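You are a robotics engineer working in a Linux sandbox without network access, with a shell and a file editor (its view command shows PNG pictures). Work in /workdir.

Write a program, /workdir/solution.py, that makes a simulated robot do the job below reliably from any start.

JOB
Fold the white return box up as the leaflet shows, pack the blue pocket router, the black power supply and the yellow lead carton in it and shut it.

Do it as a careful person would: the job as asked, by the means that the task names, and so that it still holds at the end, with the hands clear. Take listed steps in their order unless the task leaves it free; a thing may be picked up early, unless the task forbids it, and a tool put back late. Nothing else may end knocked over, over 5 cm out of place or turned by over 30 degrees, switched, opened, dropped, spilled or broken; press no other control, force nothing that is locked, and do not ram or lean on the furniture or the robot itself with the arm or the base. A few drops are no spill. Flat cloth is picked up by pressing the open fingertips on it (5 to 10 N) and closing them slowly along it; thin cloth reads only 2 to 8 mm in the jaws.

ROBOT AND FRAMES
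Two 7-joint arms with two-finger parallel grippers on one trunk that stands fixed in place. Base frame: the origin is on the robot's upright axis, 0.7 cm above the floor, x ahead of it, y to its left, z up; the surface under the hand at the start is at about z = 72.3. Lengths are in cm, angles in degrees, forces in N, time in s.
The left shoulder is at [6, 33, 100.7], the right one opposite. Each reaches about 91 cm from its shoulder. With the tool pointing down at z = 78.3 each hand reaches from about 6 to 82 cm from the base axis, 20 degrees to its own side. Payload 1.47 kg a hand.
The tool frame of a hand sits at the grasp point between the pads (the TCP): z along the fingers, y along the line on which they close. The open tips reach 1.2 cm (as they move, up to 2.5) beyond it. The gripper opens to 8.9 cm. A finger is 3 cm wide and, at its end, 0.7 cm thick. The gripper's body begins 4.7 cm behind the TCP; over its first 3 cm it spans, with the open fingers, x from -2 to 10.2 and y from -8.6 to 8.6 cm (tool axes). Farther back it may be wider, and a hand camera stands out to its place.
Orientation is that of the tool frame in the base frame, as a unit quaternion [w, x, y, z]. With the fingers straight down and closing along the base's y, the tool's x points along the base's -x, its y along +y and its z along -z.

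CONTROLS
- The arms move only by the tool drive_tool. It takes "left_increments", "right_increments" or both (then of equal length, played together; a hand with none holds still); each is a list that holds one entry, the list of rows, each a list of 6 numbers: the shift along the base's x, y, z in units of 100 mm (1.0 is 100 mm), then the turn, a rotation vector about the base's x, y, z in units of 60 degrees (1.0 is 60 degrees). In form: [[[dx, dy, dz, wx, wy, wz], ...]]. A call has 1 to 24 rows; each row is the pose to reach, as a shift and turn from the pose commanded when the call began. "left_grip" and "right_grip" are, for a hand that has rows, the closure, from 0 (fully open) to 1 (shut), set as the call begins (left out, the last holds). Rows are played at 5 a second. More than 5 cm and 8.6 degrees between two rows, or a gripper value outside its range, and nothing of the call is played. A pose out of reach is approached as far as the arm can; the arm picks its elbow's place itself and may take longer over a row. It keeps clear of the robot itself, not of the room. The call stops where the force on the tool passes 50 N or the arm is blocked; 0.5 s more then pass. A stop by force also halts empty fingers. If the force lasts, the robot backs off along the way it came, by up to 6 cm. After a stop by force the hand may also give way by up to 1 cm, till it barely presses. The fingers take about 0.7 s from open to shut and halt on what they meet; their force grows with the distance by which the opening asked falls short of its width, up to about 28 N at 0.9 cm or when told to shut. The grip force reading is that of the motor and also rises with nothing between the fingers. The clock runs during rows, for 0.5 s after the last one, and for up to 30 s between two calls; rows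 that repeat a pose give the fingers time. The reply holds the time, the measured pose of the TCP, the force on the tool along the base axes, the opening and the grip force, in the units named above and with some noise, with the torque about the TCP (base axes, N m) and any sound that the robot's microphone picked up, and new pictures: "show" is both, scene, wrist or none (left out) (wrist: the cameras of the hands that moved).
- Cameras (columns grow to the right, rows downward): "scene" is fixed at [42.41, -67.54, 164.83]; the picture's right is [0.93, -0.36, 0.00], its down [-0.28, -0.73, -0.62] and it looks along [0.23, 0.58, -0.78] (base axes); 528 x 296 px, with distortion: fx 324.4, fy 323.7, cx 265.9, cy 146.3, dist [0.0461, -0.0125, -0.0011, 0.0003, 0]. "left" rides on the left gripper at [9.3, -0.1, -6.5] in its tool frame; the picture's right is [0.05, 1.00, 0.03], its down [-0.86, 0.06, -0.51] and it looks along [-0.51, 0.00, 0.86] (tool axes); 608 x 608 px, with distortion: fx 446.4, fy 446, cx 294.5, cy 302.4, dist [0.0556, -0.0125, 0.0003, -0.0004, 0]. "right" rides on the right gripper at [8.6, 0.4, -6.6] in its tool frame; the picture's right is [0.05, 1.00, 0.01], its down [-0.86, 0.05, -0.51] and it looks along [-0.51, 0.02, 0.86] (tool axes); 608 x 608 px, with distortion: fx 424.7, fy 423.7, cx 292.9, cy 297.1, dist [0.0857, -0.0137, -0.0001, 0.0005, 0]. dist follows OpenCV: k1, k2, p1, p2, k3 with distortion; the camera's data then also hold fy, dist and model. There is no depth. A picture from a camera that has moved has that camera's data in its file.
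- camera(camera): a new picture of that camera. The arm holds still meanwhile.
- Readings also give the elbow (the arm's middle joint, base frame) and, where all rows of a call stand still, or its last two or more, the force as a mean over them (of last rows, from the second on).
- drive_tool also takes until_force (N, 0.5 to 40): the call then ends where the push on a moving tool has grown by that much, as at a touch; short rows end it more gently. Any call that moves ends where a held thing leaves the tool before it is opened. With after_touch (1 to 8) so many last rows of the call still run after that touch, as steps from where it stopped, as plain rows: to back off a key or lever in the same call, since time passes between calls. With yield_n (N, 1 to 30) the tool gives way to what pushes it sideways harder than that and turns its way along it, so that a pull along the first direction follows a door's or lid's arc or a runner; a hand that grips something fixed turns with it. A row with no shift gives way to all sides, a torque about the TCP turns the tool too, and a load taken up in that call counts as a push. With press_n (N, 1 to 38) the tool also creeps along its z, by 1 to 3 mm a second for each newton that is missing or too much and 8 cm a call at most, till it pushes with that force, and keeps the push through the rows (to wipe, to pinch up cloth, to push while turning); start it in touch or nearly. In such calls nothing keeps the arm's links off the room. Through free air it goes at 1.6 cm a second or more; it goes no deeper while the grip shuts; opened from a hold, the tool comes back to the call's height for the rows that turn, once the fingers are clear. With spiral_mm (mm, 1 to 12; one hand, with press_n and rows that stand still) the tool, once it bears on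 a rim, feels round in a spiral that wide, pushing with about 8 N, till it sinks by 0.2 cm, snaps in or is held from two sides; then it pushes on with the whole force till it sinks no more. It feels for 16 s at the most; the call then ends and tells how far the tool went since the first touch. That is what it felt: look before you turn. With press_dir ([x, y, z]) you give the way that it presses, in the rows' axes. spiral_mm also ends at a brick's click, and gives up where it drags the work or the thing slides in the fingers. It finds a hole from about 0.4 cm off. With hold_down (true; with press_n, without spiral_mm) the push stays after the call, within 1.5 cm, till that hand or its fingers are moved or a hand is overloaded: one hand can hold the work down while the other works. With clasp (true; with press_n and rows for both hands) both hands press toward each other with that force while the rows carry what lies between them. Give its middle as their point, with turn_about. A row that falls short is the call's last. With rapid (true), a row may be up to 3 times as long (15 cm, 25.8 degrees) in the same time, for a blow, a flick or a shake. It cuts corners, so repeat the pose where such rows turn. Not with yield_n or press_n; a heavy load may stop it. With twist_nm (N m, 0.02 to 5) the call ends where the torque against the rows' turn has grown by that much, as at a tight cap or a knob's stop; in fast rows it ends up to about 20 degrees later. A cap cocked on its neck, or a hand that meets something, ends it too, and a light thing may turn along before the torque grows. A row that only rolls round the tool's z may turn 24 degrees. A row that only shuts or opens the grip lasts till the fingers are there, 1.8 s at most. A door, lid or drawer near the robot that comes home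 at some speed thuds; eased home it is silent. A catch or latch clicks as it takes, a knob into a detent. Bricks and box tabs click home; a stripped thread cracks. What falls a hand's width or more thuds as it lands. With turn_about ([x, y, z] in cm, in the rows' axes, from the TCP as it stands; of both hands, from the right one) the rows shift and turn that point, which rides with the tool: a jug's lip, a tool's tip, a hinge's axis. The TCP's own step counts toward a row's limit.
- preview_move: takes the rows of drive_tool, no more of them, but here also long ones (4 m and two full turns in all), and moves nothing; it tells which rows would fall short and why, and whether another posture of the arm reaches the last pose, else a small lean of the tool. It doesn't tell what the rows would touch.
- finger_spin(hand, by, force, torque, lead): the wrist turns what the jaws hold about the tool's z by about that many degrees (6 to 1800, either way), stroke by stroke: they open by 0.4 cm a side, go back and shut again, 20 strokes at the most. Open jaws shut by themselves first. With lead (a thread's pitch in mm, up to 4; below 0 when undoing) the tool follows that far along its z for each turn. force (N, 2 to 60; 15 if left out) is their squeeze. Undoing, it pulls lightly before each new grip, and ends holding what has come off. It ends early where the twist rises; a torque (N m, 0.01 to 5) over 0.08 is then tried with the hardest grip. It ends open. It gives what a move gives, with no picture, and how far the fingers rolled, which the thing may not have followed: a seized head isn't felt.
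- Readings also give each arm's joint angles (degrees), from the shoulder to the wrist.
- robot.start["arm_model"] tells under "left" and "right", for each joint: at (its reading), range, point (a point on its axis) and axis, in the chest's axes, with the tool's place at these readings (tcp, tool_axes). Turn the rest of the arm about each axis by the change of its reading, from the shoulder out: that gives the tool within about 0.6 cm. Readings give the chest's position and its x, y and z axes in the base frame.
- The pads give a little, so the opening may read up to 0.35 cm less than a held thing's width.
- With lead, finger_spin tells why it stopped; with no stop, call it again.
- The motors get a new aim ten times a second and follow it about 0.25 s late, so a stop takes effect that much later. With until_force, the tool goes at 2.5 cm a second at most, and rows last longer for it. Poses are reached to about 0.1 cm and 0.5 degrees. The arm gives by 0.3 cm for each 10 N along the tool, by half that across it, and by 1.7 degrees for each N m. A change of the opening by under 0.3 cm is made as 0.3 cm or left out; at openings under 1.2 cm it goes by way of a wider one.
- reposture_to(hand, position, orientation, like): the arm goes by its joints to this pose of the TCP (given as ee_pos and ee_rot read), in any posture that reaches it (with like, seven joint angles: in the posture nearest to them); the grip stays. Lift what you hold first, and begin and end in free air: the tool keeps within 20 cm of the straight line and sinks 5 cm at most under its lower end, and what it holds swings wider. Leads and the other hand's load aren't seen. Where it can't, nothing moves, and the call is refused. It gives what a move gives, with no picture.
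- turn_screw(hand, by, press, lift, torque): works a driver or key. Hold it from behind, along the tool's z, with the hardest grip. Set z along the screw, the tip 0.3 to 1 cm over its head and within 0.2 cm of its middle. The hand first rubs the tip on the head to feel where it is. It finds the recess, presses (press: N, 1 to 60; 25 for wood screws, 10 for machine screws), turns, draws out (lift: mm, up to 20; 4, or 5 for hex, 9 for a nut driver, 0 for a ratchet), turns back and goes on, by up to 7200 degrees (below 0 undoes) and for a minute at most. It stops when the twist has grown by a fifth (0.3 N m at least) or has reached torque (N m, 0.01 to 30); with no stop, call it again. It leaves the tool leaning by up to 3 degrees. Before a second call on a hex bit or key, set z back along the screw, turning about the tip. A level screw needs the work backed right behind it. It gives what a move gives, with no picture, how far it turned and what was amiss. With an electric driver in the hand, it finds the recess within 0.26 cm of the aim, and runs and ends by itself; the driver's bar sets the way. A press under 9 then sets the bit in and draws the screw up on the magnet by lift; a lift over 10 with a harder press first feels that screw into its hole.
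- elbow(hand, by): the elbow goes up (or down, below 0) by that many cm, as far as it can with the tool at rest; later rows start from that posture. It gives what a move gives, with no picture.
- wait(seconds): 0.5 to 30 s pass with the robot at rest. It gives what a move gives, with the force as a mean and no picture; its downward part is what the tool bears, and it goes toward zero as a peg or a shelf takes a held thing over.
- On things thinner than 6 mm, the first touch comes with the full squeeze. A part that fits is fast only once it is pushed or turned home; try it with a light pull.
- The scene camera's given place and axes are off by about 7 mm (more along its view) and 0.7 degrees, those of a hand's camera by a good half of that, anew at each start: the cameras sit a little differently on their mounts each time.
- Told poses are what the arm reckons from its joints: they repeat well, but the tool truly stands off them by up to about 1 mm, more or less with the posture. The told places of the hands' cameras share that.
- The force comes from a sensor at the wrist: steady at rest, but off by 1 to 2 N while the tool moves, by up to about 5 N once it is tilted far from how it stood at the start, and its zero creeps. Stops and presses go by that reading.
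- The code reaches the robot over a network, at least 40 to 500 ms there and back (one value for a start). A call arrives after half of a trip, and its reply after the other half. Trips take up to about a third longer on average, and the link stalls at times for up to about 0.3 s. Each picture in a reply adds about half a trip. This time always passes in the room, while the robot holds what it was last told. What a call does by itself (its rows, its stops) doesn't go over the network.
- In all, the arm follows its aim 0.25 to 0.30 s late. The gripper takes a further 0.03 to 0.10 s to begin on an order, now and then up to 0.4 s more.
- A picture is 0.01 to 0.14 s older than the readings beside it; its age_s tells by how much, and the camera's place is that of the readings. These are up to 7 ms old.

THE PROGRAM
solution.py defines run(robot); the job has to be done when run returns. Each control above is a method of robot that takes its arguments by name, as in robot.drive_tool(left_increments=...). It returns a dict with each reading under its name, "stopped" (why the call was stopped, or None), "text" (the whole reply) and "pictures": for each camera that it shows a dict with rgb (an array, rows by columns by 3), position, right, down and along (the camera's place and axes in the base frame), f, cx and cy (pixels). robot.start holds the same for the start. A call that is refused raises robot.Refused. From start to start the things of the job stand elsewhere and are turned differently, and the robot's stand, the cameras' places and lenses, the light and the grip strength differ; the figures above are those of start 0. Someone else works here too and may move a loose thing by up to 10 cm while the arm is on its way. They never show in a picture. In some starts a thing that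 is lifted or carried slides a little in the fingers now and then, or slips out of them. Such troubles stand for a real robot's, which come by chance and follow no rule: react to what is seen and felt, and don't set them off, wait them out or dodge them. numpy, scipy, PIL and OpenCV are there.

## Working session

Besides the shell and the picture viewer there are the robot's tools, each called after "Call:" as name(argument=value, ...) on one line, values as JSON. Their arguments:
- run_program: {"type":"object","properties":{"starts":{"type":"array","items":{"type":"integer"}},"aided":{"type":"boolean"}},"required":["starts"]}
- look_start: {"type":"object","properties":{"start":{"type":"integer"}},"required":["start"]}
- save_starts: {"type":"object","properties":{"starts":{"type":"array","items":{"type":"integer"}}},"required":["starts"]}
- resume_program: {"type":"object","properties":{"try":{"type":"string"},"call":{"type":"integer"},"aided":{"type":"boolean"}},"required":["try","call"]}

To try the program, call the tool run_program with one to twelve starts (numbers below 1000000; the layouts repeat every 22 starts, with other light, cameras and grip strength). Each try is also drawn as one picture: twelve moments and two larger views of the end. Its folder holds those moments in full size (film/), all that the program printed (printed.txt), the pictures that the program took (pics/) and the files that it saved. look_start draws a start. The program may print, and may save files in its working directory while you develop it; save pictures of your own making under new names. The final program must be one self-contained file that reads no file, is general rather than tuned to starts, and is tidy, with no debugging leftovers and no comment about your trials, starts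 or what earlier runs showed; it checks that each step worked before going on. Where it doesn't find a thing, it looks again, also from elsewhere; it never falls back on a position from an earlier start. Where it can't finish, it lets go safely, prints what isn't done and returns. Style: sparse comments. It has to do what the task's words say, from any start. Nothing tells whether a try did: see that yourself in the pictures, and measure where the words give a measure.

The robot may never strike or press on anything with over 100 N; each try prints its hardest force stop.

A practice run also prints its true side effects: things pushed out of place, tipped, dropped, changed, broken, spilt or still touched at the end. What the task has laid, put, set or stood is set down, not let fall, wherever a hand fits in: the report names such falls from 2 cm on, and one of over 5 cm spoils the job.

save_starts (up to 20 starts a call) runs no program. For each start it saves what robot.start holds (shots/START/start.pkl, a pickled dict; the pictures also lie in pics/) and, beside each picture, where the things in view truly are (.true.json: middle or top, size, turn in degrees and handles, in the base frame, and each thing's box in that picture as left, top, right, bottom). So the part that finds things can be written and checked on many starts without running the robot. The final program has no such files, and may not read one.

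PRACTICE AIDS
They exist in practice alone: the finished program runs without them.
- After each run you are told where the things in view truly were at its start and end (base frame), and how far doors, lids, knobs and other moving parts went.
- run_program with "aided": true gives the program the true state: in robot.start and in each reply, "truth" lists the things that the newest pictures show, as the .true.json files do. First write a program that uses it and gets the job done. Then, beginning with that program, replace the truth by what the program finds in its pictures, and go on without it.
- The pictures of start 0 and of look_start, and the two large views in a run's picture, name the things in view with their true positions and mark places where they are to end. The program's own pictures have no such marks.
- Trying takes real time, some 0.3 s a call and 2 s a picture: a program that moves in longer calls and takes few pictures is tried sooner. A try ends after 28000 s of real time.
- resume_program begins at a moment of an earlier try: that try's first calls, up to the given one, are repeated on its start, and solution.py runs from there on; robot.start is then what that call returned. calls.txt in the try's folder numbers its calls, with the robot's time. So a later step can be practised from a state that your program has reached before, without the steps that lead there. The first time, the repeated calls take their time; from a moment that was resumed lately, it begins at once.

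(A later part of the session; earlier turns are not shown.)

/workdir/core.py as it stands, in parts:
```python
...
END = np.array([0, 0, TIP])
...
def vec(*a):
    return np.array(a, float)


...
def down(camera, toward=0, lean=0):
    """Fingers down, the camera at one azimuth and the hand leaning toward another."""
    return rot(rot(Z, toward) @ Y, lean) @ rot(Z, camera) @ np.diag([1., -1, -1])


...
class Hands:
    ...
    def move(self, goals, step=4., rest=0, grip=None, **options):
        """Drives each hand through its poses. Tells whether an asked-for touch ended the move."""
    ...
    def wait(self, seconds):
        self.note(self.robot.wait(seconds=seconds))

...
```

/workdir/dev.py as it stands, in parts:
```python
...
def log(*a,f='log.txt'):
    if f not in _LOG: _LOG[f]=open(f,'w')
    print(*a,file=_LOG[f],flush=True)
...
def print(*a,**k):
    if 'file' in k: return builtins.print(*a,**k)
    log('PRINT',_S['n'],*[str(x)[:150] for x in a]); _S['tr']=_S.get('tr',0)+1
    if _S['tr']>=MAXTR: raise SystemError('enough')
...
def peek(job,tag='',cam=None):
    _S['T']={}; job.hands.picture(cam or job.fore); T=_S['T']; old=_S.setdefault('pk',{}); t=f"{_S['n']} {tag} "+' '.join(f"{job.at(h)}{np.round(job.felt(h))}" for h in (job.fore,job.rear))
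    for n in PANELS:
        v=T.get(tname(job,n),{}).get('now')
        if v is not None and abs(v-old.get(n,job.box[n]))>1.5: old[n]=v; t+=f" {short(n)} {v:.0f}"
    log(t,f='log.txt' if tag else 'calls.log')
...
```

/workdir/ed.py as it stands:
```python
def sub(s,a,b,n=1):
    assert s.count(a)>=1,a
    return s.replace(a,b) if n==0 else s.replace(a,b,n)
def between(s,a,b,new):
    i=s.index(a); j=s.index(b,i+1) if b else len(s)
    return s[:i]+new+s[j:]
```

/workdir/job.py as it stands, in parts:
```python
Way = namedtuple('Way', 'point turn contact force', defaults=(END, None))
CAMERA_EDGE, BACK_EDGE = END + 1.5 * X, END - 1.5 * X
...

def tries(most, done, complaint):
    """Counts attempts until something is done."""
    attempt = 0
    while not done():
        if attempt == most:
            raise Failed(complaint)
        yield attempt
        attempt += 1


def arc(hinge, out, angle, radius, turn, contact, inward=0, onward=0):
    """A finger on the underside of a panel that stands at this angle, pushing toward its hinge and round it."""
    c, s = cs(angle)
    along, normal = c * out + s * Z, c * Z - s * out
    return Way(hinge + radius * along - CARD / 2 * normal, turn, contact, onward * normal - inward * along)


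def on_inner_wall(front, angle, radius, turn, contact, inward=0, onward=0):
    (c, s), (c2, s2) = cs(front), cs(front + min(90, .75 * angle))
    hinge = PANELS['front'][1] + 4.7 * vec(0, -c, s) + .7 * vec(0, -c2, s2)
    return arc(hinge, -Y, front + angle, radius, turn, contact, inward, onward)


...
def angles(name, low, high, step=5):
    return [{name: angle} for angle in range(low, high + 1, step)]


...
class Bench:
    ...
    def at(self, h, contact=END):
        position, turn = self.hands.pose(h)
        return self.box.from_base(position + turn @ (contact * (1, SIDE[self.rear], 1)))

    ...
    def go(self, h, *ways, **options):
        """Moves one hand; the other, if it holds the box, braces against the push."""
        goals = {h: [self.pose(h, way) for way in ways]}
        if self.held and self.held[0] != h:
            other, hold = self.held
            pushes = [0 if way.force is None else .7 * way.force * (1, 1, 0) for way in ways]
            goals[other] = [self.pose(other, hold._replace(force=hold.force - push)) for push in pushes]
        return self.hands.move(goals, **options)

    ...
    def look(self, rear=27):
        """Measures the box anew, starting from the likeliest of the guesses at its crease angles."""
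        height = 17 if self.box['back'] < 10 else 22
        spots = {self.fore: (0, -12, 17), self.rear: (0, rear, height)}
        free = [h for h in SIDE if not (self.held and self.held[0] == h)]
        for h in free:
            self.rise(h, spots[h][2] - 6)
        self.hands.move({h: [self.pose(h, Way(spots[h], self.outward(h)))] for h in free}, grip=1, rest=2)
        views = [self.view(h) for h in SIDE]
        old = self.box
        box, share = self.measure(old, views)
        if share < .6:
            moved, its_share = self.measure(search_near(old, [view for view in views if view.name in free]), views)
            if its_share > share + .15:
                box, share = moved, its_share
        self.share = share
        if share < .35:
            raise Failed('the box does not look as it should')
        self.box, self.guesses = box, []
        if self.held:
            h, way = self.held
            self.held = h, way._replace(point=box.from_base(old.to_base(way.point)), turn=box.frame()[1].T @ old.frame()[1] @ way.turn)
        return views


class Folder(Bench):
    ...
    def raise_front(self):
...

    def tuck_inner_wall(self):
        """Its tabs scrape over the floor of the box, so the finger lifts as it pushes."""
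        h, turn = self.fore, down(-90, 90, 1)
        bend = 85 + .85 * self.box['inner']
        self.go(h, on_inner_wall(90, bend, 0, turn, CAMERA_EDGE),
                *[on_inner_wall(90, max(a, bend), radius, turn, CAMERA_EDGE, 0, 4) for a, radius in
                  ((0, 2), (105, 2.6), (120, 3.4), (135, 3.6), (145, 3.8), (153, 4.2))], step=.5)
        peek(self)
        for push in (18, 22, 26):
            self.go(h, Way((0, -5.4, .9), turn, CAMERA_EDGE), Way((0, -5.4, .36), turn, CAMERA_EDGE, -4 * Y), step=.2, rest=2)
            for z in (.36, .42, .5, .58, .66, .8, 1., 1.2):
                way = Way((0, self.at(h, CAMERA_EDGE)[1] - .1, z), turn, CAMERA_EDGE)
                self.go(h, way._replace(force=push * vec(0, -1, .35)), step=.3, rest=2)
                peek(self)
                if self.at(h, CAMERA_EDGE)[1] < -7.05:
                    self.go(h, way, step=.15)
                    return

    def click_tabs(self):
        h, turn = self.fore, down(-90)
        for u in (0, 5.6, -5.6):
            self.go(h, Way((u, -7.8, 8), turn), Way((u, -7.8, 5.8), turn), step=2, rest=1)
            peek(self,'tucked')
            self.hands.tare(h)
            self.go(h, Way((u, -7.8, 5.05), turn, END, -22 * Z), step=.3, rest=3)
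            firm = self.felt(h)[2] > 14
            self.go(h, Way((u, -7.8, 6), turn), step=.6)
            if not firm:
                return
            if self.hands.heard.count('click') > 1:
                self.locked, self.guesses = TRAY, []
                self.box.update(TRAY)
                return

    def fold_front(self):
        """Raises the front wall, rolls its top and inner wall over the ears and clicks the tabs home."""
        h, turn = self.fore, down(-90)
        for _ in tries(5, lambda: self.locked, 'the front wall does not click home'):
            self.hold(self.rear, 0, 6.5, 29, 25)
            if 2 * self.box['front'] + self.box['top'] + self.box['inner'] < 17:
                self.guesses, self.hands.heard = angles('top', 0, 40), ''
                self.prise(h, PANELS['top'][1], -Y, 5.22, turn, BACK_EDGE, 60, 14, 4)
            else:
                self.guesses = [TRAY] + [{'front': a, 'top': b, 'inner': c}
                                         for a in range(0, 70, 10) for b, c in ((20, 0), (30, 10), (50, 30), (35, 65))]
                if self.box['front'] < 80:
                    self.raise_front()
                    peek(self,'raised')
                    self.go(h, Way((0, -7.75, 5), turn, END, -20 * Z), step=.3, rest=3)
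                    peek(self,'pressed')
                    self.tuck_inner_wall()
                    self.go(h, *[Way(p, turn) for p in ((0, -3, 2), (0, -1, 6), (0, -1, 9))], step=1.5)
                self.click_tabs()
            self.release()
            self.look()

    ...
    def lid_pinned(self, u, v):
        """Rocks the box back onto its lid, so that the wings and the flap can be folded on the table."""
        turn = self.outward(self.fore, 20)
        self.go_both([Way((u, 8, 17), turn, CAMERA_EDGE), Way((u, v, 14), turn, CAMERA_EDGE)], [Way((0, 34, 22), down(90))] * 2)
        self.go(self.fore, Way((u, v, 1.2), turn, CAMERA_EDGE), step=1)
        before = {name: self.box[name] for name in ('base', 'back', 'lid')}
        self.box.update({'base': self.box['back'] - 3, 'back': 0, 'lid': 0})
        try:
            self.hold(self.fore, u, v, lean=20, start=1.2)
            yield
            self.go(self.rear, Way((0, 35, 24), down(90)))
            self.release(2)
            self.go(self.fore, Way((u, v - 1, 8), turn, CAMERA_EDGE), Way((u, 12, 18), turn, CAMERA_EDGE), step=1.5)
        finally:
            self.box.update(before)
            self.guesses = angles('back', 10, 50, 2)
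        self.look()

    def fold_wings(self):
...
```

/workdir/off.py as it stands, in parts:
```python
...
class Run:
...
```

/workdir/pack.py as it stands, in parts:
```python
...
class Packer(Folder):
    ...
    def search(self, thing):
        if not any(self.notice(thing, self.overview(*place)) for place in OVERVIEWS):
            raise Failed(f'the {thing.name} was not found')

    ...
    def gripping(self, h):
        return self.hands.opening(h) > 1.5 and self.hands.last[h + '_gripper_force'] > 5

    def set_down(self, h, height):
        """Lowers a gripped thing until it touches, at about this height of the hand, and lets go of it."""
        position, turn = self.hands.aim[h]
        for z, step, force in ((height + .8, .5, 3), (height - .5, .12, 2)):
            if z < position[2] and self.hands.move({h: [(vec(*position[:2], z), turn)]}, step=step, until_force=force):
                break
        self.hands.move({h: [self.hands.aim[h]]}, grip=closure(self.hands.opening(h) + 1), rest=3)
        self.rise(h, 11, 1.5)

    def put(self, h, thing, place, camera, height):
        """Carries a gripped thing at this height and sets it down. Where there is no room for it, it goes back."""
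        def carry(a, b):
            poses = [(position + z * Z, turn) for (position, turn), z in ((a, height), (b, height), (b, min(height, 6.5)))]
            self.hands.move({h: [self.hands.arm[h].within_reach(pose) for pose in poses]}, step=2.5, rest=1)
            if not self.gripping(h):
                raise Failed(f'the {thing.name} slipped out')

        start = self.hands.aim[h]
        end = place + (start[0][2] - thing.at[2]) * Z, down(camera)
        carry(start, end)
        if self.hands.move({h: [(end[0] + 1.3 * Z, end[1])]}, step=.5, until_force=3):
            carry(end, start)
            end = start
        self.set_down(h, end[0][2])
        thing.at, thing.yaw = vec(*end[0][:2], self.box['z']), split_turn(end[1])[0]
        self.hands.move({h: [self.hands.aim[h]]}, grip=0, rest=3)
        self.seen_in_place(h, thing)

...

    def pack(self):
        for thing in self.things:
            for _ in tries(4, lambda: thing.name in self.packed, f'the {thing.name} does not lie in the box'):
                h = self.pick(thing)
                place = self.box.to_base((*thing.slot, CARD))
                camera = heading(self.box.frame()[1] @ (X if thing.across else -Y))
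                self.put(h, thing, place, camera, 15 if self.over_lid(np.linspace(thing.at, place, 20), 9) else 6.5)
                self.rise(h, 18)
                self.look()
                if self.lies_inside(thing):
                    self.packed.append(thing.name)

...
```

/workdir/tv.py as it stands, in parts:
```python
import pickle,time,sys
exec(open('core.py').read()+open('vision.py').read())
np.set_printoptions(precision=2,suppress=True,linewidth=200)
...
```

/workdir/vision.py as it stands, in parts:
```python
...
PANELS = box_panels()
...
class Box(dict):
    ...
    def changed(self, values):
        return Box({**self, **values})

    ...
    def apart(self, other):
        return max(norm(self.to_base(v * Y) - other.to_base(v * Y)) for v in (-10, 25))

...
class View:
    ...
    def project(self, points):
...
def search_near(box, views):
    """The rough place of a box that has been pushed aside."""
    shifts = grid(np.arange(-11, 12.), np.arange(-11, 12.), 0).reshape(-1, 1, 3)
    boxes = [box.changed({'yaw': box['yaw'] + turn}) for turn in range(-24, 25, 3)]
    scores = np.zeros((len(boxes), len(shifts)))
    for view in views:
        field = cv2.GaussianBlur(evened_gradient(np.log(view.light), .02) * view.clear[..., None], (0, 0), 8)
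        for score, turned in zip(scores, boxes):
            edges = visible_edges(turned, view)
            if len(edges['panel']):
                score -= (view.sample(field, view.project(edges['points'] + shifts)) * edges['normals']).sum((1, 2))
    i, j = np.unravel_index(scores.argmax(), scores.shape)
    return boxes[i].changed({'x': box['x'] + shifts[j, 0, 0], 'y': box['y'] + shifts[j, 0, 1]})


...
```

View /tmp/m.png

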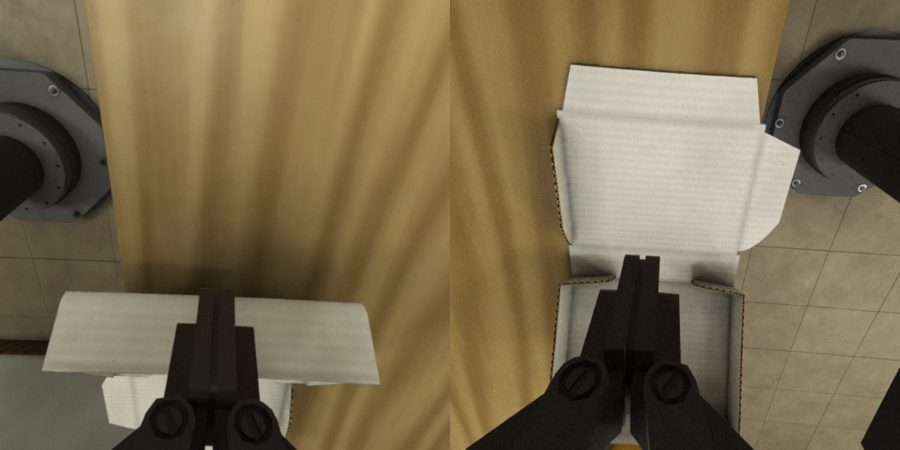

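```bash
cd /workdir && sed -n 56,62p runs/051_start11/calls.txt | cut -c1-300; cat runs/051_start11/printed.txt | head; cat > solution.py <<'E'
def run(robot):
    r=robot.drive_tool(right_increments=[[[0,0,-.05*k,0,0,0] for k in range(1,5)]],until_force=3,show='wrist')
    print(r['text'][:1500]); print([t for t in r.get('truth',[]) if 'router' in t['name']])
    r=robot.wait(seconds=1); print(r['right_gripper_width'],r['right_gripper_force'],r['right_ee_pos'])
    print([t for t in robot.camera(camera='right').get('truth',[]) if 'router' in t['name']])
E
```

```text
56 100.3 s drive_tool
57 102.6 s drive_tool
58 104.3 s drive_tool
59 106.5 s drive_tool
60 108.2 s drive_tool
61 109.7 s drive_tool
62 113.6 s drive_tool
```

Call:
resume_program(try="051_start11", call=57, aided=true)

```text
start 11: the program ran to its end; ended at 106 s after 3 calls; force stops 1, the hardest at 97 N; side effects: pocket router is still touched; picture: runs/052_start11/film.png
truly, at the start (base frame, cm): white return box middle [40.8, -0.9, 74.0], turned -23.0 degrees; blue pocket router middle [39.0, -32.4, 75.0], turned 88.0 degrees; white return box inside top [40.8, -0.7, 74.2], turned -23.0 degrees; black power supply middle [32.6, 32.7, 75.1], turned -109.0 degrees; yellow lead carton middle [57.3, -25.2, 74.9], turned 116.0 degrees; white return box back wall middle [44.9, 8.8, 74.0], turned to -0.0 degrees (shut 90.0, open 0.0); white return box lid middle [48.9, 18.0, 74.0], turned to 0.0 degrees (shut 90.0, open 0.0); white return box right front ear middle [48.0, -15.7, 74.0], turned to -0.0 degrees (shut 90.0, open 0.0); white return box inner wall middle [34.5, -15.4, 74.0], turned to 0.0 degrees (shut 90.0, open 0.0); white return box left back ear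 middle [33.4, 13.7, 74.0], turned to 0.0 degrees (shut 90.0, open 0.0); white return box wall top middle [35.5, -13.0, 74.0], turned to -0.0 degrees (shut 90.0, open 0.0); white return box front wall middle [36.6, -10.5, 74.0], turned to -0.0 degrees (shut 90.0, open 0.0); white return box left lid wing middle [38.4, 22.8, 74.0], turned to 0.0 degrees (shut 90.0, open 0.0); white return box right back ear middle [56.4, 3.8, 74.0], turned to 0.0 degrees (shut 90.0, open 0.0); white return box right lid wing middle [59.6, 13.7, 74.0], turned to 0.0 degrees (shut 90.0, open 0.0); white return box left side middle [29.3, 4.1, 74.0], turned to 0.0 degrees (shut 90.0, open 0.0)
truly, at the end (base frame, cm): white return box middle [40.7, -0.9, 74.0], turned -23.0 degrees; blue pocket router middle [38.9, -40.0, 75.0], turned 88.0 degrees; white return box inside top [40.8, -0.7, 74.2], turned -23.0 degrees; black power supply middle [36.0, 41.3, 75.1], turned -110.0 degrees; yellow lead carton middle [57.3, -25.2, 74.9], turned 116.0 degrees; white return box inner wall middle [34.5, -15.5, 74.0], turned to -0.0 degrees (shut 90.0, open 0.0); white return box right front ear middle [48.0, -15.7, 74.0], turned to 0.0 degrees (shut 90.0, open 0.0); white return box wall top middle [35.5, -13.0, 74.0], turned to -0.0 degrees (shut 90.0, open 0.0); white return box lid flap middle [52.6, 26.7, 74.0], turned to 0.0 degrees (shut 90.0, open 0.0); white return box front wall middle [36.6, -10.6, 74.0], turned to 0.0 degrees (shut 90.0, open 0.0); white return box left lid wing middle [38.4, 22.8, 74.0], turned to 0.0 degrees (shut 90.0, open 0.0); white return box lid middle [48.9, 18.0, 74.0], turned to 0.0 degrees (shut 90.0, open 0.0); white return box left back ear middle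 [33.4, 13.7, 74.0], turned to 0.0 degrees (shut 90.0, open 0.0); white return box right side middle [52.2, -5.9, 74.0], turned to 0.0 degrees (shut 90.0, open 0.0); white return box right lid wing middle [59.5, 13.7, 74.0], turned to 0.0 degrees (shut 90.0, open 0.0); white return box left front ear middle [25.0, -5.8, 74.0], turned to 0.0 degrees (shut 90.0, open 0.0)
truly, parts that move: white return box back wall turns from 90 (shut) to 0 (open) degrees: -0 at the start, -0 to -0 on the way, -0 at the end; white return box lid turns from 90 (shut) to 0 (open) degrees: 0 at the start, 0 to 0 on the way, 0 at the end; white return box right front ear turns from 90 (shut) to 0 (open) degrees: -0 at the start, -0 to -0 on the way, 0 at the end; white return box inner wall turns from 90 (shut) to 0 (open) degrees: 0 at the start, 0 to 0 on the way, -0 at the end; white return box left back ear turns from 90 (shut) to 0 (open) degrees: 0 at the start, 0 to 0 on the way, 0 at the end; white return box wall top turns from 90 (shut) to 0 (open) degrees: -0 at the start, -0 to -0 on the way, -0 at the end; white return box front wall turns from 90 (shut) to 0 (open) degrees: -0 at the start, -0 to -0 on the way, 0 at the end; white return box left lid wing turns from 90 (shut) to 0 (open) degrees: 0 at the start, 0 to 0 on the way, 0 at the end
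t: 104.3
left_ee_pos: [45.99, 33.9, 101.95]
left_ee_rot: [-0.002, 0.908, 0.419, 0.003]
left_contact_force: [0.6, 0.7, -0.4]
left_wrist_torque: [-0.11, 0.07, -0.01]
left_gripper_width: 8.83
left_gripper_force: 0.0
left_joint angles: [23.5, -16.6, -21.9, 124.1, -6.8, 71.2, 54.2]
left_elbow: [3.41, 36.31, 130.21]
right_ee_pos: [38.78, -40.04, 78.28]
right_ee_rot: [0.0, 1.0, -0.018, 0.004]
right_contact_force: [0.3, 0.1, 0.5]
right_wrist_torque: [0.01, 0.0, -0.02]
right_gripper_width: 5.73
right_gripper_force: 0.0
right_joint angles: [32.8, -4.3, -46.3, 156.8, -7.0, 25.9, -5.1]
right_elbow: [9.21, -35.38, 130.2]
right joints allow a turn about the tool's z of: [180.0, -210.0]
chest position: [0.02, -0.01, 100.69]
chest axes: [[1.0, 0.0, -0.0002], [0.0, 1.0, -0.0002], [0.0002, 0.0002, 1.0]]
stops so far: 1, the hardest at 97 N
stopped in row 4 (right hand): the force on the tool passed its limit at 97 N (the readings are from after the stop); the commanded pose is now the measured one
[{'name': 'blue pocket router', 'centre': [38.8, -40.0, 75.0], 'size': [5.7, 8.3, 2.3], 'yaw': 88.0, 'tilt': 0, 'foot_top_z': [73.9, 76.2]}]
5.32 1.9 [38.81, -40.0, 78.4]
[{'name': 'blue pocket router', 'centre': [38.9, -40.0, 75.0], 'size': [5.7, 8.3, 2.3], 'yaw': 88.0, 'tilt': 0, 'foot_top_z': [73.9, 76.2]}]
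```

```bash
cd /workdir
python3 - <<'E'
from ed import *
v=open('vision.py').read()
v=sub(v,"view.project(edges['points'] + shifts)) * edges['normals'])","view.project(edges['points'] + shifts)) * edges['normals'][:, ::-1])")
open('vision.py','w').write(v)
s=open('job.py').read()
s=sub(s,"pushes = [0 if way.force is None else .7 * way.force * (1, 1, 0) for way in ways]","pushes = [0 if way.force is None else np.clip(.6 * way.force, -8.5, 8.5) * (1, 1, 0) for way in ways]")
s=between(s,"    def tuck_inner_wall","    def click_tabs",'''    def roll_inner_wall(self):
        h, turn = self.fore, down(-90, 90, 1)
        self.go(h, Way((0, -7.75, 5), down(-90), END, vec(0, 3, -24)), step=.3, rest=3)
        peek(self,'pressed')
        bend = 85 + .85 * self.box['inner']
        self.go(h, on_inner_wall(90, bend, 0, turn, CAMERA_EDGE),
                *[on_inner_wall(90, max(a, bend), radius, turn, CAMERA_EDGE, 0, 4) for a, radius in
                  ((0, 2), (105, 2.6), (120, 3.4), (135, 3.6), (145, 3.8), (153, 4.2))], step=.5)

    def tuck_inner_wall(self):
        """Its tabs scrape over the floor of the box, so the finger lifts as it pushes, until it gets no farther."""
        h, turn = self.fore, down(-90, 90, 1)
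        for push in (18, 22, 26):
            self.go(h, Way((0, -5.4, .9), turn, CAMERA_EDGE), Way((0, -5.4, .36), turn, CAMERA_EDGE, -4 * Y), step=.2, rest=2)
            for z in (.36, .42, .5, .58, .66, .75, .85, 1., 1.2):
                v = self.at(h, CAMERA_EDGE)[1]
                way = Way((0, v - .1, z), turn, CAMERA_EDGE)
                self.go(h, way._replace(force=push * vec(0, -1, .35 if v > -6.9 else 0)), step=.2, rest=2)
                peek(self)
                if -6.9 > self.at(h, CAMERA_EDGE)[1] > v - .06:
                    self.go(h, way._replace(force=vec(0, -14, -6)), way, step=.15)
                    return

''')
s=between(s,"                if self.box['front'] < 80:","                self.click_tabs()",'''                if self.box['front'] < 80:
                    self.raise_front()
                    peek(self,'raised')
                    self.roll_inner_wall()
                else:
                    self.go(h, Way((0, -3.5, 9), turn), Way((0, -3.5, 1.2), turn), step=2)
                self.tuck_inner_wall()
                self.go(h, *[Way(p, turn) for p in ((0, -3, 2), (0, -1, 6), (0, -1, 9))], step=1.5)
''')
s=sub(s,"Way((u, -7.8, 5.05), turn, END, -22 * Z)","Way((u, -7.8, 5.05), turn, END, vec(0, 6, -26))")
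s=sub(s,"""        before = {name: self.box[name] for name in ('base', 'back', 'lid')}
        self.box.update({'base': self.box['back'] - 3, 'back': 0, 'lid': 0})
""","""        self.box.update({'base': self.box['base'] + self.box['back'] - 2, 'back': 0, 'lid': 0})
""")
s=sub(s,"""            self.box.update(before)
            self.guesses = angles('back', 10, 50, 2)
        self.look()
""","""            self.guesses = ROCKED_OR_NOT
        self.look()

    def rock_forward(self):
        h, turn = self.fore, down(-90)
        for _ in tries(3, lambda: self.box['base'] < 5, 'the box does not stand on its bottom'):
            self.guesses = ROCKED_OR_NOT
            self.go(h, *[arc(PANELS['back'][1], -Y, a + 17.5, 16.7, turn, END) for a in np.linspace(self.box['base'] + 10, 1.5, 20)], rest=4)
            self.look()
""")
s=sub(s,"""

def tries(""","""
ROCKED_OR_NOT = [{'base': a * rocked, 'back': a * (1 - rocked), 'lid': 2 - 2 * rocked} for rocked in (0, 1) for a in range(14, 50, 2)]


def tries(""")
s=sub(s,"height = 17 if self.box['back'] < 10 else 22\n        spots = {self.fore: (0, -12, 17), self.rear: (0, rear, height)}","spots = {self.fore: (0, -12, 17 + self.box['base'] / 5), self.rear: (0, rear, 17 if self.box['back'] + self.box['base'] < 10 else 22)}")
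open('job.py','w').write(s)
p=open('pack.py').read()
p=sub(p,"""    def pack(self):
""","""    def pack(self):
        self.rock_forward()
""")
p=sub(p,"""step=.5, until_force=3):
            carry(end, start)""","""step=.5, until_force=3) and self.gripping(h):
            carry(end, start)""")
p=sub(p,"""            if z < position[2] and self.hands.move(""","""            if not self.gripping(h) or z < position[2] and self.hands.move(""")
open('pack.py','w').write(p)
E
./B dev; python3 - <<'E'
from off import *
import time
rng=np.random.default_rng(0)
for name,ns in (('050_start11',(97,168,303)),('051_start0',(51,205,371,412))):
  r=Run(name)
  for n in ns:
    views,box,true,st,l=r.look(n); out=[]
    for k in range(6):
        a=rng.uniform(0,6.28); d=rng.uniform(3,10)
        b=box.changed({'x':box['x']+d*np.cos(a),'y':box['y']+d*np.sin(a),'yaw':box['yaw']+rng.uniform(-15,15)})
        m=search_near(b,views)
        out.append(round(m.apart(box),1))
    print(n,out)
E
cat > L <<'E'
#!/bin/bash
# ./L [runprefix] [file]
cd /workdir; p=${1:-$(ls runs | tail -1 | cut -c1-3)}
for d in runs/$p*; do echo "## $d $(tail -1 $d/calls.txt | cut -c1-40)"; cat $d/${2:-log.txt} | sed "s/'//g; s/array//g; s/  */ /g; s/\[ /[/g; s/ \]/]/g; s/\([ [-]\)0\./\1./g"; done
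E
cat > M <<'E'
#!/usr/bin/env python3
"short digest of a run's log"
import sys,glob,re
p=sys.argv[1] if len(sys.argv)>1 else sorted(glob.glob('/workdir/runs/*'))[-1].split('/')[-1][:3]
for d in sorted(glob.glob(f'/workdir/runs/{p}'+('' if '_' in p else '*'))):
    out=[]; last=None; lp=None
    for l in open(d+'/log.txt'):
        l=re.sub(r'\s+',' ',l.strip()).replace("'",'')
        m=re.match(r'(\d+) (\w+) t\d+ q([\d.]+) \((.*?)\)( err\[(.*?)\][-\d.]*)?(.*)',l)
        if m:
            n,tag,q,pos,_,err,rest=m.groups(); P=[float(x) for x in pos.split(',')]; t=''
            if lp is None or max(abs(a-b) for a,b in zip(P,lp))>.6: t+=f' ({pos})'; lp=P
            if float(q)<.66: t+=' q'+q[1:]
            if err and max(abs(float(x)) for x in err.split())>.2: t+=f' err[{err}]'
            for nm,a,b in re.findall(r'([a-z]+[+-]?) (-?\d+)(?:/(-?\d+))?',rest):
                main=(tag,nm[:4]) in (('fold_sides','side'),('fold_ear','fear'),('fold_ear','bear'),('fold_wings','wing')) or nm in('front','top','back','lid','flap','base') and (tag!='hold' or nm=='base')
                off=b and abs(int(a)-int(b))>4 and nm!='back'
                if main or off: t+=f' {nm} {a}'+(f'/{b}' if off else '')
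            if t: out.append((f'| {n} {tag}' if tag!=last else f'; {n}')+t); last=tag
        elif re.match(r'\d+ (blue|black|yello) True',l):
            e=re.search(r'err\[(.*?)\] (-?\d+)',l)
            if e and (max(abs(float(x)) for x in e[1].split())>.9 or abs(int(e[2]))>6): out.append('\n '+l+'\n')
        elif re.match(r'\d+ (raised|pressed|tucked|tipped|upright)',l):
            out.append('{'+' '.join(l.split()[:2])+' '+' '.join(' '.join(x) for x in re.findall(r'(front|top|inner|back|lid) (-?\d+)',l))+'}')
        elif 'heard: click' in l: out.append('CLICK'*l.count('click,')+'CLICK')
        else: out.append('\n '+l[:210]+'\n')
    print('##',d.split('/')[-1],re.sub(r'\n\s*\n','\n',' '.join(out)))
E
chmod +x M
```

```text
97 [0.8, 0.5, 0.6, 0.5, 0.7, 0.5]
168 [0.5, 0.8, 0.4, 0.9, 0.7, 0.7]
303 [0.6, 0.9, 0.5, 3.6, 0.6, 0.6]
51 [0.9, 0.7, 0.6, 1.0, 0.5, 0.6]
205 [0.6, 0.7, 0.7, 0.4, 0.2, 0.8]
371 [0.5, 0.8, 0.3, 0.8, 0.4, 0.7]
412 [0.2, 0.6, 0.9, 0.5, 3.5, 3.5]
```

Call:
run_program(starts=[0,11,13,16], aided=true)

```text
start 0: the program ran to its end; ended at 626 s after 277 calls; force stops 0; side effects: return box is still touched; picture: runs/053_start0/film.png
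truly, at the start (base frame, cm): white return box middle [66.2, -0.2, 72.5], turned -170.0 degrees; blue pocket router middle [77.0, -47.6, 73.4], turned 129.0 degrees; white return box inside top [66.2, -0.3, 72.6], turned -170.0 degrees; black power supply middle [55.5, -39.2, 73.5], turned 67.0 degrees; yellow lead carton middle [68.0, 32.7, 73.4], turned 180.0 degrees; white return box right front ear middle [52.0, 8.2, 72.5], turned to -0.0 degrees (shut 90.0, open 0.0); white return box right lid wing middle [58.6, -22.7, 72.5], turned to 0.0 degrees (shut 90.0, open 0.0); white return box right back ear middle [55.8, -12.7, 72.5], turned to 0.0 degrees (shut 90.0, open 0.0); white return box right side middle [53.9, -2.4, 72.5], turned to 0.0 degrees (shut 90.0, open 0.0); white return box wall top middle [63.8, 12.8, 72.5], turned to -0.0 degrees (shut 90.0, open 0.0); white return box front wall middle [64.3, 10.2, 72.5], turned to -0.0 degrees (shut 90.0, open 0.0); white return box inner wall middle [63.4, 15.4, 72.5], turned to 0.0 degrees (shut 90.0, open 0.0); white return box lid middle [69.9, -20.4, 72.5], turned to 0.0 degrees (shut 90.0, open 0.0); white return box back wall middle [68.1, -10.5, 72.5], turned to -0.0 degrees (shut 90.0, open 0.0); white return box lid flap middle [71.6, -29.8, 72.5], turned to 0.0 degrees (shut 90.0, open 0.0); white return box left front ear middle [76.6, 12.6, 72.5], turned to -0.0 degrees (shut 90.0, open 0.0)
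truly, at the end (base frame, cm): white return box middle [56.4, 9.5, 72.5], turned 177.0 degrees; blue pocket router middle [73.1, -44.3, 73.4], turned 128.0 degrees; white return box inside top [56.4, 9.4, 72.6], turned 177.0 degrees; black power supply middle [55.5, -39.2, 73.5], turned 67.0 degrees; yellow lead carton middle [70.0, 36.0, 73.4], turned -1.0 degrees; white return box front wall middle [57.0, 20.1, 72.5], turned to 0.0 degrees (shut 90.0, open 0.0); white return box right front ear middle [49.4, 18.1, 75.1], turned to 83.1 degrees (shut 90.0, open 0.0); white return box left front ear middle [64.5, 17.3, 75.2], turned to 82.4 degrees (shut 90.0, open 0.0); white return box wall top middle [57.2, 22.7, 72.5], turned to -0.0 degrees (shut 90.0, open 0.0); white return box right side middle [46.1, 10.1, 74.8], turned to 84.4 degrees (shut 90.0, open 0.0); white return box inner wall middle [57.3, 25.4, 72.5], turned to 0.0 degrees (shut 90.0, open 0.0); white return box left side middle [66.9, 8.9, 74.8], turned to 82.8 degrees (shut 90.0, open 0.0); white return box right back ear middle [48.2, 2.6, 75.1], turned to 99.9 degrees (shut 90.0, open 0.0); white return box left back ear middle [63.8, 0.9, 75.1], turned to 81.8 degrees (shut 90.0, open 0.0); white return box back wall middle [55.8, -1.0, 72.5], turned to 0.0 degrees (shut 90.0, open 0.0); white return box lid middle [55.3, -11.0, 72.5], turned to -0.0 degrees (shut 90.0, open 0.0)
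truly, parts that move: white return box right front ear turns from 90 (shut) to 0 (open) degrees: -0 at the start, -41.1 to 158.6 on the way, 83.1 at the end; white return box right lid wing turns from 90 (shut) to 0 (open) degrees: 0 at the start, 0 to 0 on the way, 0 at the end; white return box right back ear turns from 90 (shut) to 0 (open) degrees: 0 at the start, -41.1 to 166.4 on the way, 99.9 at the end; white return box right side turns from 90 (shut) to 0 (open) degrees: 0 at the start, 0 to 149.6 on the way, 84.4 at the end; white return box wall top turns from 90 (shut) to 0 (open) degrees: -0 at the start, -0.1 to -0 on the way, -0 at the end; white return box front wall turns from 90 (shut) to 0 (open) degrees: -0 at the start, -0 to -0 on the way, 0 at the end; white return box inner wall turns from 90 (shut) to 0 (open) degrees: 0 at the start, 0 to 0.1 on the way, 0 at the end; white return box lid turns from 90 (shut) to 0 (open) degrees: 0 at the start, 0 to 0 on the way, -0 at the end

start 11: the program ran to its end; ended at 866 s after 463 calls; force stops 1, the hardest at 50 N; side effects: none; picture: runs/053_start11/film.png
truly, at the start (base frame, cm): white return box middle [40.8, -0.9, 74.0], turned -23.0 degrees; blue pocket router middle [39.0, -32.4, 75.0], turned 88.0 degrees; white return box inside top [40.8, -0.7, 74.2], turned -23.0 degrees; black power supply middle [32.6, 32.7, 75.1], turned -109.0 degrees; yellow lead carton middle [57.3, -25.2, 74.9], turned 116.0 degrees; white return box back wall middle [44.9, 8.8, 74.0], turned to -0.0 degrees (shut 90.0, open 0.0); white return box lid middle [48.9, 18.0, 74.0], turned to 0.0 degrees (shut 90.0, open 0.0); white return box right front ear middle [48.0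, -15.7, 74.0], turned to -0.0 degrees (shut 90.0, open 0.0); white return box inner wall middle [34.5, -15.4, 74.0], turned to 0.0 degrees (shut 90.0, open 0.0); white return box left back ear middle [33.4, 13.7, 74.0], turned to 0.0 degrees (shut 90.0, open 0.0); white return box wall top middle [35.5, -13.0, 74.0], turned to -0.0 degrees (shut 90.0, open 0.0); white return box front wall middle [36.6, -10.5, 74.0], turned to -0.0 degrees (shut 90.0, open 0.0); white return box left lid wing middle [38.4, 22.8, 74.0], turned to 0.0 degrees (shut 90.0, open 0.0); white return box right back ear middle [56.4, 3.8, 74.0], turned to 0.0 degrees (shut 90.0, open 0.0); white return box right lid wing middle [59.6, 13.7, 74.0], turned to 0.0 degrees (shut 90.0, open 0.0); white return box left side middle [29.3, 4.1, 74.0], turned to 0.0 degrees (shut 90.0, open 0.0)
truly, at the end (base frame, cm): white return box middle [41.0, -9.2, 74.0], turned -5.0 degrees; blue pocket router middle [38.8, -40.0, 75.0], turned 88.0 degrees; white return box inside top [41.0, -9.1, 74.2], turned -5.0 degrees; black power supply middle [35.9, 41.3, 75.1], turned -111.0 degrees; yellow lead carton middle [65.3, -34.1, 74.9], turned 115.0 degrees; white return box lid flap middle [43.2, 14.9, 87.2], turned to 67.0 degrees (shut 90.0, open 0.0); white return box lid middle [42.7, 9.0, 81.0], turned to 0.0 degrees (shut 90.0, open 0.0); white return box right lid wing middle [52.1, 7.4, 82.7], turned to 94.2 degrees (shut 90.0, open 0.0); white return box left lid wing middle [33.1, 9.2, 82.7], turned to 94.8 degrees (shut 90.0, open 0.0); white return box wall top middle [40.2, -17.1, 78.8], turned to 85.7 degrees (shut 90.0, open 0.0); white return box front wall middle [40.2, -17.4, 76.4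], turned to 89.4 degrees (shut 90.0, open 0.0); white return box inner wall middle [40.3, -16.7, 76.5], turned to 93.4 degrees (shut 90.0, open 0.0); white return box left front ear middle [33.0, -16.4, 76.4], turned to 89.6 degrees (shut 90.0, open 0.0); white return box right front ear middle [47.5, -17.7, 76.4], turned to 89.6 degrees (shut 90.0, open 0.0); white return box left side middle [30.8, -8.3, 76.4], turned to 89.0 degrees (shut 90.0, open 0.0); white return box right side middle [51.1, -10.2, 76.4], turned to 89.0 degrees (shut 90.0, open 0.0)
truly, parts that move: white return box back wall turns from 90 (shut) to 0 (open) degrees: -0 at the start, -0 to 89.8 on the way, 34.5 at the end; white return box lid turns from 90 (shut) to 0 (open) degrees: 0 at the start, -0.7 to 8.8 on the way, 0 at the end; white return box right front ear turns from 90 (shut) to 0 (open) degrees: -0 at the start, -31.2 to 157.5 on the way, 89.6 at the end; white return box inner wall turns from 90 (shut) to 0 (open) degrees: 0 at the start, 0 to 103.4 on the way, 93.4 at the end; white return box left back ear turns from 90 (shut) to 0 (open) degrees: 0 at the start, -40 to 157.2 on the way, 83.8 at the end; white return box wall top turns from 90 (shut) to 0 (open) degrees: -0 at the start, -0.1 to 97.8 on the way, 85.7 at the end; white return box front wall turns from 90 (shut) to 0 (open) degrees: -0 at the start, -0 to 90.6 on the way, 89.4 at the end; white return box left lid wing turns from 90 (shut) to 0 (open) degrees: 0 at the start, 0 to 171.5 on the way, 94.8 at the end

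start 13: the program ran to its end; ended at 478 s after 249 calls; force stops 0; side effects: none; picture: runs/053_start13/film.png
truly, at the start (base frame, cm): white return box middle [57.1, 6.0, 73.5], turned 38.0 degrees; blue pocket router middle [58.5, 51.3, 74.5], turned -66.0 degrees; white return box inside top [57.0, 6.2, 73.7], turned 38.0 degrees; black power supply middle [57.1, -19.2, 74.6], turned 50.0 degrees; yellow lead carton middle [65.3, -28.3, 74.5], turned 58.0 degrees; white return box lid middle [44.5, 22.3, 73.5], turned to -0.0 degrees (shut 90.0, open 0.0); white return box lid flap middle [38.6, 29.8, 73.5], turned to 0.0 degrees (shut 90.0, open 0.0); white return box left lid wing middle [35.2, 15.4, 73.5], turned to 0.0 degrees (shut 90.0, open 0.0); white return box left front ear middle [53.8, -10.1, 73.5], turned to -0.0 degrees (shut 90.0, open 0.0); white return box left side middle [47.2, -1.6, 73.5], turned to 0.0 degrees (shut 90.0, open 0.0); white return box back wall middle [50.6, 14.4, 73.5], turned to -0.0 degrees (shut 90.0, open 0.0); white return box right lid wing middle [53.4, 29.6, 73.5], turned to 0.0 degrees (shut 90.0, open 0.0); white return box left back ear middle [40.8, 6.6, 73.5], turned to 0.0 degrees (shut 90.0, open 0.0); white return box right back ear middle [60.5, 22.0, 73.5], turned to 0.0 degrees (shut 90.0, open 0.0); white return box front wall middle [63.5, -2.3, 73.5], turned to -0.0 degrees (shut 90.0, open 0.0); white return box wall top middle [65.2, -4.4, 73.5], turned to -0.0 degrees (shut 90.0, open 0.0)
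truly, at the end (base frame, cm): white return box middle [57.1, 6.0, 73.5], turned 38.0 degrees; blue pocket router middle [58.5, 51.3, 74.5], turned -66.0 degrees; black power supply middle [57.1, -19.2, 74.6], turned 50.0 degrees; yellow lead carton middle [68.8, -35.7, 74.5], turned 58.0 degrees; white return box right lid wing middle [53.4, 29.6, 73.5], turned to 0.0 degrees (shut 90.0, open 0.0); white return box lid flap middle [38.6, 29.8, 73.5], turned to 0.0 degrees (shut 90.0, open 0.0); white return box lid middle [44.5, 22.2, 73.5], turned to 0.0 degrees (shut 90.0, open 0.0); white return box right back ear middle [60.5, 22.0, 73.5], turned to 0.0 degrees (shut 90.0, open 0.0)
truly, parts that move: white return box lid turns from 90 (shut) to 0 (open) degrees: -0 at the start, -0 to -0 on the way, 0 at the end; white return box lid flap turns from 90 (shut) to 0 (open) degrees: 0 at the start, 0 to 0 on the way, 0 at the end; white return box left lid wing turns from 90 (shut) to 0 (open) degrees: 0 at the start, 0 to 0 on the way, -0 at the end; white return box left front ear turns from 90 (shut) to 0 (open) degrees: -0 at the start, -0 to -0 on the way, 0 at the end; white return box left side turns from 90 (shut) to 0 (open) degrees: 0 at the start, 0 to 0 on the way, 0 at the end; white return box back wall turns from 90 (shut) to 0 (open) degrees: -0 at the start, -0 to -0 on the way, -0 at the end; white return box right lid wing turns from 90 (shut) to 0 (open) degrees: 0 at the start, 0 to 0 on the way, 0 at the end; white return box left back ear turns from 90 (shut) to 0 (open) degrees: 0 at the start, 0 to 0 on the way, 0 at the end

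start 16: the program ran to its end; ended at 172 s after 97 calls; force stops 0; side effects: none; picture: runs/053_start16/film.png
truly, at the start (base frame, cm): white return box middle [58.9, 12.7, 72.3], turned 136.0 degrees; blue pocket router middle [60.0, -29.3, 73.3], turned -98.0 degrees; white return box inside top [58.8, 12.6, 72.4], turned 136.0 degrees; black power supply middle [75.7, -10.1, 73.3], turned 35.0 degrees; yellow lead carton middle [48.0, 47.8, 73.3], turned 110.0 degrees; white return box lid flap middle [38.1, -9.1, 72.3], turned to -0.0 degrees (shut 90.0, open 0.0); white return box left lid wing middle [52.8, -10.3, 72.3], turned to 0.0 degrees (shut 90.0, open 0.0); white return box lid middle [44.7, -2.2, 72.3], turned to -0.0 degrees (shut 90.0, open 0.0); white return box left back ear middle [60.7, -3.5, 72.3], turned to 0.0 degrees (shut 90.0, open 0.0); white return box right side middle [49.9, 21.3, 72.3], turned to 0.0 degrees (shut 90.0, open 0.0); white return box right back ear middle [42.7, 13.8, 72.3], turned to 0.0 degrees (shut 90.0, open 0.0); white return box back wall middle [51.6, 5.1, 72.3], turned to -0.0 degrees (shut 90.0, open 0.0); white return box right lid wing middle [36.2, 5.6, 72.3], turned to 0.0 degrees (shut 90.0, open 0.0); white return box right front ear middle [57.3, 29.1, 72.3], turned to -0.0 degrees (shut 90.0, open 0.0); white return box left side middle [68.0, 4.0, 72.3], turned to 0.0 degrees (shut 90.0, open 0.0); white return box front wall middle [66.2, 20.3, 72.3], turned to -0.0 degrees (shut 90.0, open 0.0)
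truly, at the end (base frame, cm): white return box middle [58.9, 12.7, 72.3], turned 136.0 degrees; blue pocket router middle [61.4, -35.5, 73.3], turned -98.0 degrees; white return box inside top [58.8, 12.6, 72.5], turned 136.0 degrees; black power supply middle [72.6, -12.4, 73.3], turned 36.0 degrees; yellow lead carton middle [48.0, 47.8, 73.3], turned 110.0 degrees; white return box left back ear middle [60.7, -3.5, 72.3], turned to 0.0 degrees (shut 90.0, open 0.0); white return box left side middle [68.0, 4.0, 72.3], turned to 0.0 degrees (shut 90.0, open 0.0); white return box left lid wing middle [52.8, -10.3, 72.3], turned to 0.0 degrees (shut 90.0, open 0.0); white return box left front ear middle [75.4, 11.8, 72.3], turned to 0.0 degrees (shut 90.0, open 0.0); white return box right front ear middle [57.3, 29.1, 72.3], turned to 0.0 degrees (shut 90.0, open 0.0); white return box right side middle [49.9, 21.3, 72.3], turned to 0.0 degrees (shut 90.0, open 0.0); white return box back wall middle [51.6, 5.1, 72.3], turned to -0.0 degrees (shut 90.0, open 0.0); white return box lid middle [44.7, -2.2, 72.3], turned to 0.0 degrees (shut 90.0, open 0.0); white return box right back ear middle [42.6, 13.8, 72.3], turned to 0.0 degrees (shut 90.0, open 0.0); white return box front wall middle [66.2, 20.3, 72.3], turned to 0.0 degrees (shut 90.0, open 0.0); white return box wall top middle [68.0, 22.2, 72.3], turned to -0.0 degrees (shut 90.0, open 0.0)
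truly, parts that move: white return box lid flap turns from 90 (shut) to 0 (open) degrees: -0 at the start, -0 to -0 on the way, -0 at the end; white return box left lid wing turns from 90 (shut) to 0 (open) degrees: 0 at the start, 0 to 0 on the way, 0 at the end; white return box lid turns from 90 (shut) to 0 (open) degrees: -0 at the start, -0 to -0 on the way, 0 at the end; white return box left back ear turns from 90 (shut) to 0 (open) degrees: 0 at the start, 0 to 0 on the way, 0 at the end; white return box right side turns from 90 (shut) to 0 (open) degrees: 0 at the start, 0 to 0 on the way, 0 at the end; white return box right back ear turns from 90 (shut) to 0 (open) degrees: 0 at the start, 0 to 0 on the way, 0 at the end; white return box back wall turns from 90 (shut) to 0 (open) degrees: -0 at the start, -0 to -0 on the way, -0 at the end; white return box right lid wing turns from 90 (shut) to 0 (open) degrees: 0 at the start, 0 to 0 on the way, 0 at the end
```

```bash
cd /workdir && ./M
```

```text
## 053_start0 | 21 survey (66.1,-0.1,-79.5) 
 edge [46.4 0. 72.24] -4.3
 29 black True [ 56.44 -39.6 ] 157 [5.95 3.86] err[ 0.94 -0.4 ] -0
 | 61 lay_out (58.2,7.9,-91.0) ; 70 (56.9,8.9,-93.7) | 123 fold_sides side+ 87 ; 143 side- 89 | 158 fold_ear fear+ 81 ; 166 fear- 81 ; 187 bear+ 84 ; 198 bear- 35/82 ; 207 bear- 45/92 ; 217 bear- 40/97 
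 PRINT 227 Trouble: an ear does not stay in
 | 233 carry_out (56.4,9.5,-93.1) | 248 fold_ear bear- 35/99 ; 257 bear- 40/99 ; 267 bear- 35/99 ; 277 bear- 40/100 
 PRINT 277 Trouble: an ear does not stay in
 ABORT

## 053_start11 | 21 survey (40.8,-0.9,66.5) 
 edge [23.6 0. 73.88] -4.1
 78 yello False true [66.0, -29.2, 74.9]
 82 yello False true [66.0, -29.2, 74.9]
 85 yello False true [66.0, -29.2, 74.9]
 | 120 lay_out (41.0,-7.8,81.5) ; 129 (41.0,-8.7,84.9) | 157 fold_sides side+ 88 ; 182 side- 89 | 197 fold_ear fear+ 80 ; 205 fear- 81 ; 226 bear+ 83 ; 237 bear- 84 | 264 fold_front top 24/8 inner 0/19 {276 raised front 88 top 53 inner 38} {278 pressed top 86 inner 21} 
 ! 291 tuck_inner_wall:964 F[-0. -5.92 0.83][-1. 13.4 -3.3] B[0.02 5.25 0.96][ 0.4 -9.1 30.1] {stopped: stopped in row 4 (left hand): the force on the tool passed its limit at 50 N (the readings are from }
 PRINT 291 Trouble: stopped in row 4 (left hand): the force on the tool passed its limit at 50 N (the readings are from after the stop); the commanded pose is now the mea
 | 298 carry_out front 92 top 90/79 inner 90/100 | 305 hold q.63 fear+ 83/90 CLICKCLICK {317 tucked inner 98} | 326 fold_front top 90 {337 tipped front 90 top 86 inner 93 back 56} | 345 loosen_back top 90 back 21 | 352 hold (40.9,-9.3,84.6) {358 upright back 90 lid 9} | 367 raise_back back 34 | 375 hold base 32 | 390 fold_wings wing+ 94 ; 420 wing- 94 | 450 fold_flap flap 67 
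 PRINT 463 Trouble: the box does not look as it should
 ABORT

## 053_start13 | 21 survey (57.0,6.1,127.9) 
 edge [40. 0. 73.4] 5.3
 49 black False true [57.1, -19.2, 74.6]
 53 black False true [57.1, -19.2, 74.6]
 59 black False true [57.1, -19.2, 74.6]
 63 black False true [57.1, -19.2, 74.6]
 69 black False true [57.1, -19.2, 74.6]
 73 black False true [57.1, -19.2, 74.6]
 79 black False true [57.1, -19.2, 74.6]
 83 black False true [57.1, -19.2, 74.6]
 89 black False true [57.1, -19.2, 74.6]
 93 black False true [57.1, -19.2, 74.6]
 99 black False true [57.1, -19.2, 74.6]
 103 black False true [57.1, -19.2, 74.6]
 109 black False true [57.1, -19.2, 74.6]
 113 black False true [57.1, -19.2, 74.6]
 119 black False true [57.1, -19.2, 74.6]
 123 black False true [57.1, -19.2, 74.6]
 129 black False true [57.1, -19.2, 74.6]
 133 black False true [57.1, -19.2, 74.6]
 139 black False true [57.1, -19.2, 74.6]
 143 black False true [57.1, -19.2, 74.6]
 PRINT 146 Trouble: the black power supply could not be picked up
 152 black False true [57.1, -19.2, 74.6]
 156 black False true [57.1, -19.2, 74.6]
 162 black False true [57.1, -19.2, 74.6]
 166 black False true [57.1, -19.2, 74.6]
 172 black False true [57.1, -19.2, 74.6]
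 176 black False true [57.1, -19.2, 74.6]
 182 black False true [57.1, -19.2, 74.6]
 186 black False true [57.1, -19.2, 74.6]
 192 black False true [57.1, -19.2, 74.6]
 196 black False true [57.1, -19.2, 74.6]
 202 black False true [57.1, -19.2, 74.6]
 206 black False true [57.1, -19.2, 74.6]
 212 black False true [57.1, -19.2, 74.6]
 216 black False true [57.1, -19.2, 74.6]
 222 black False true [57.1, -19.2, 74.6]
 226 black False true [57.1, -19.2, 74.6]
 232 black False true [57.1, -19.2, 74.6]
 236 black False true [57.1, -19.2, 74.6]
 242 black False true [57.1, -19.2, 74.6]
 246 black False true [57.1, -19.2, 74.6]
 PRINT 249 Trouble: the black power supply could not be picked up
 ABORT

## 053_start16 | 21 survey (58.9,12.6,-133.6) 
 edge [41.6 0. 72.13] 6.8
 55 black True [ 74.35 -14.74] 37 [4.22 3.55] err[ 1.75 -2.34] -89
 59 black True [ 74.21 -14.96] 27 [4.43 3.86] err[ 1.61 -2.56] 81
 63 black True [ 74.28 -15.03] 27 [4.18 3.6 ] err[ 1.68 -2.63] 81
 67 black True [ 74.19 -14.92] 27 [4.36 3.95] err[ 1.59 -2.52] 81
 71 black True [ 74.33 -14.95] 28 [4.32 3.79] err[ 1.73 -2.55] 82
 PRINT 71 Trouble: the black power supply could not be picked up
 81 black True [ 74.26 -14.98] 28 [4.48 3.8 ] err[ 1.66 -2.58] 82
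 85 black True [ 74.23 -15. ] 27 [4.19 3.6 ] err[ 1.63 -2.6 ] 81
 89 black True [ 74.26 -14.94] 27 [4.46 3.95] err[ 1.66 -2.54] 81
 93 black True [ 74.23 -15.01] 27 [4.19 3.6 ] err[ 1.63 -2.61] 81
 97 black True [ 74.31 -15.06] 27 [4.18 3.6 ] err[ 1.71 -2.66] 81
 PRINT 97 Trouble: the black power supply could not be picked up
 ABORT
```

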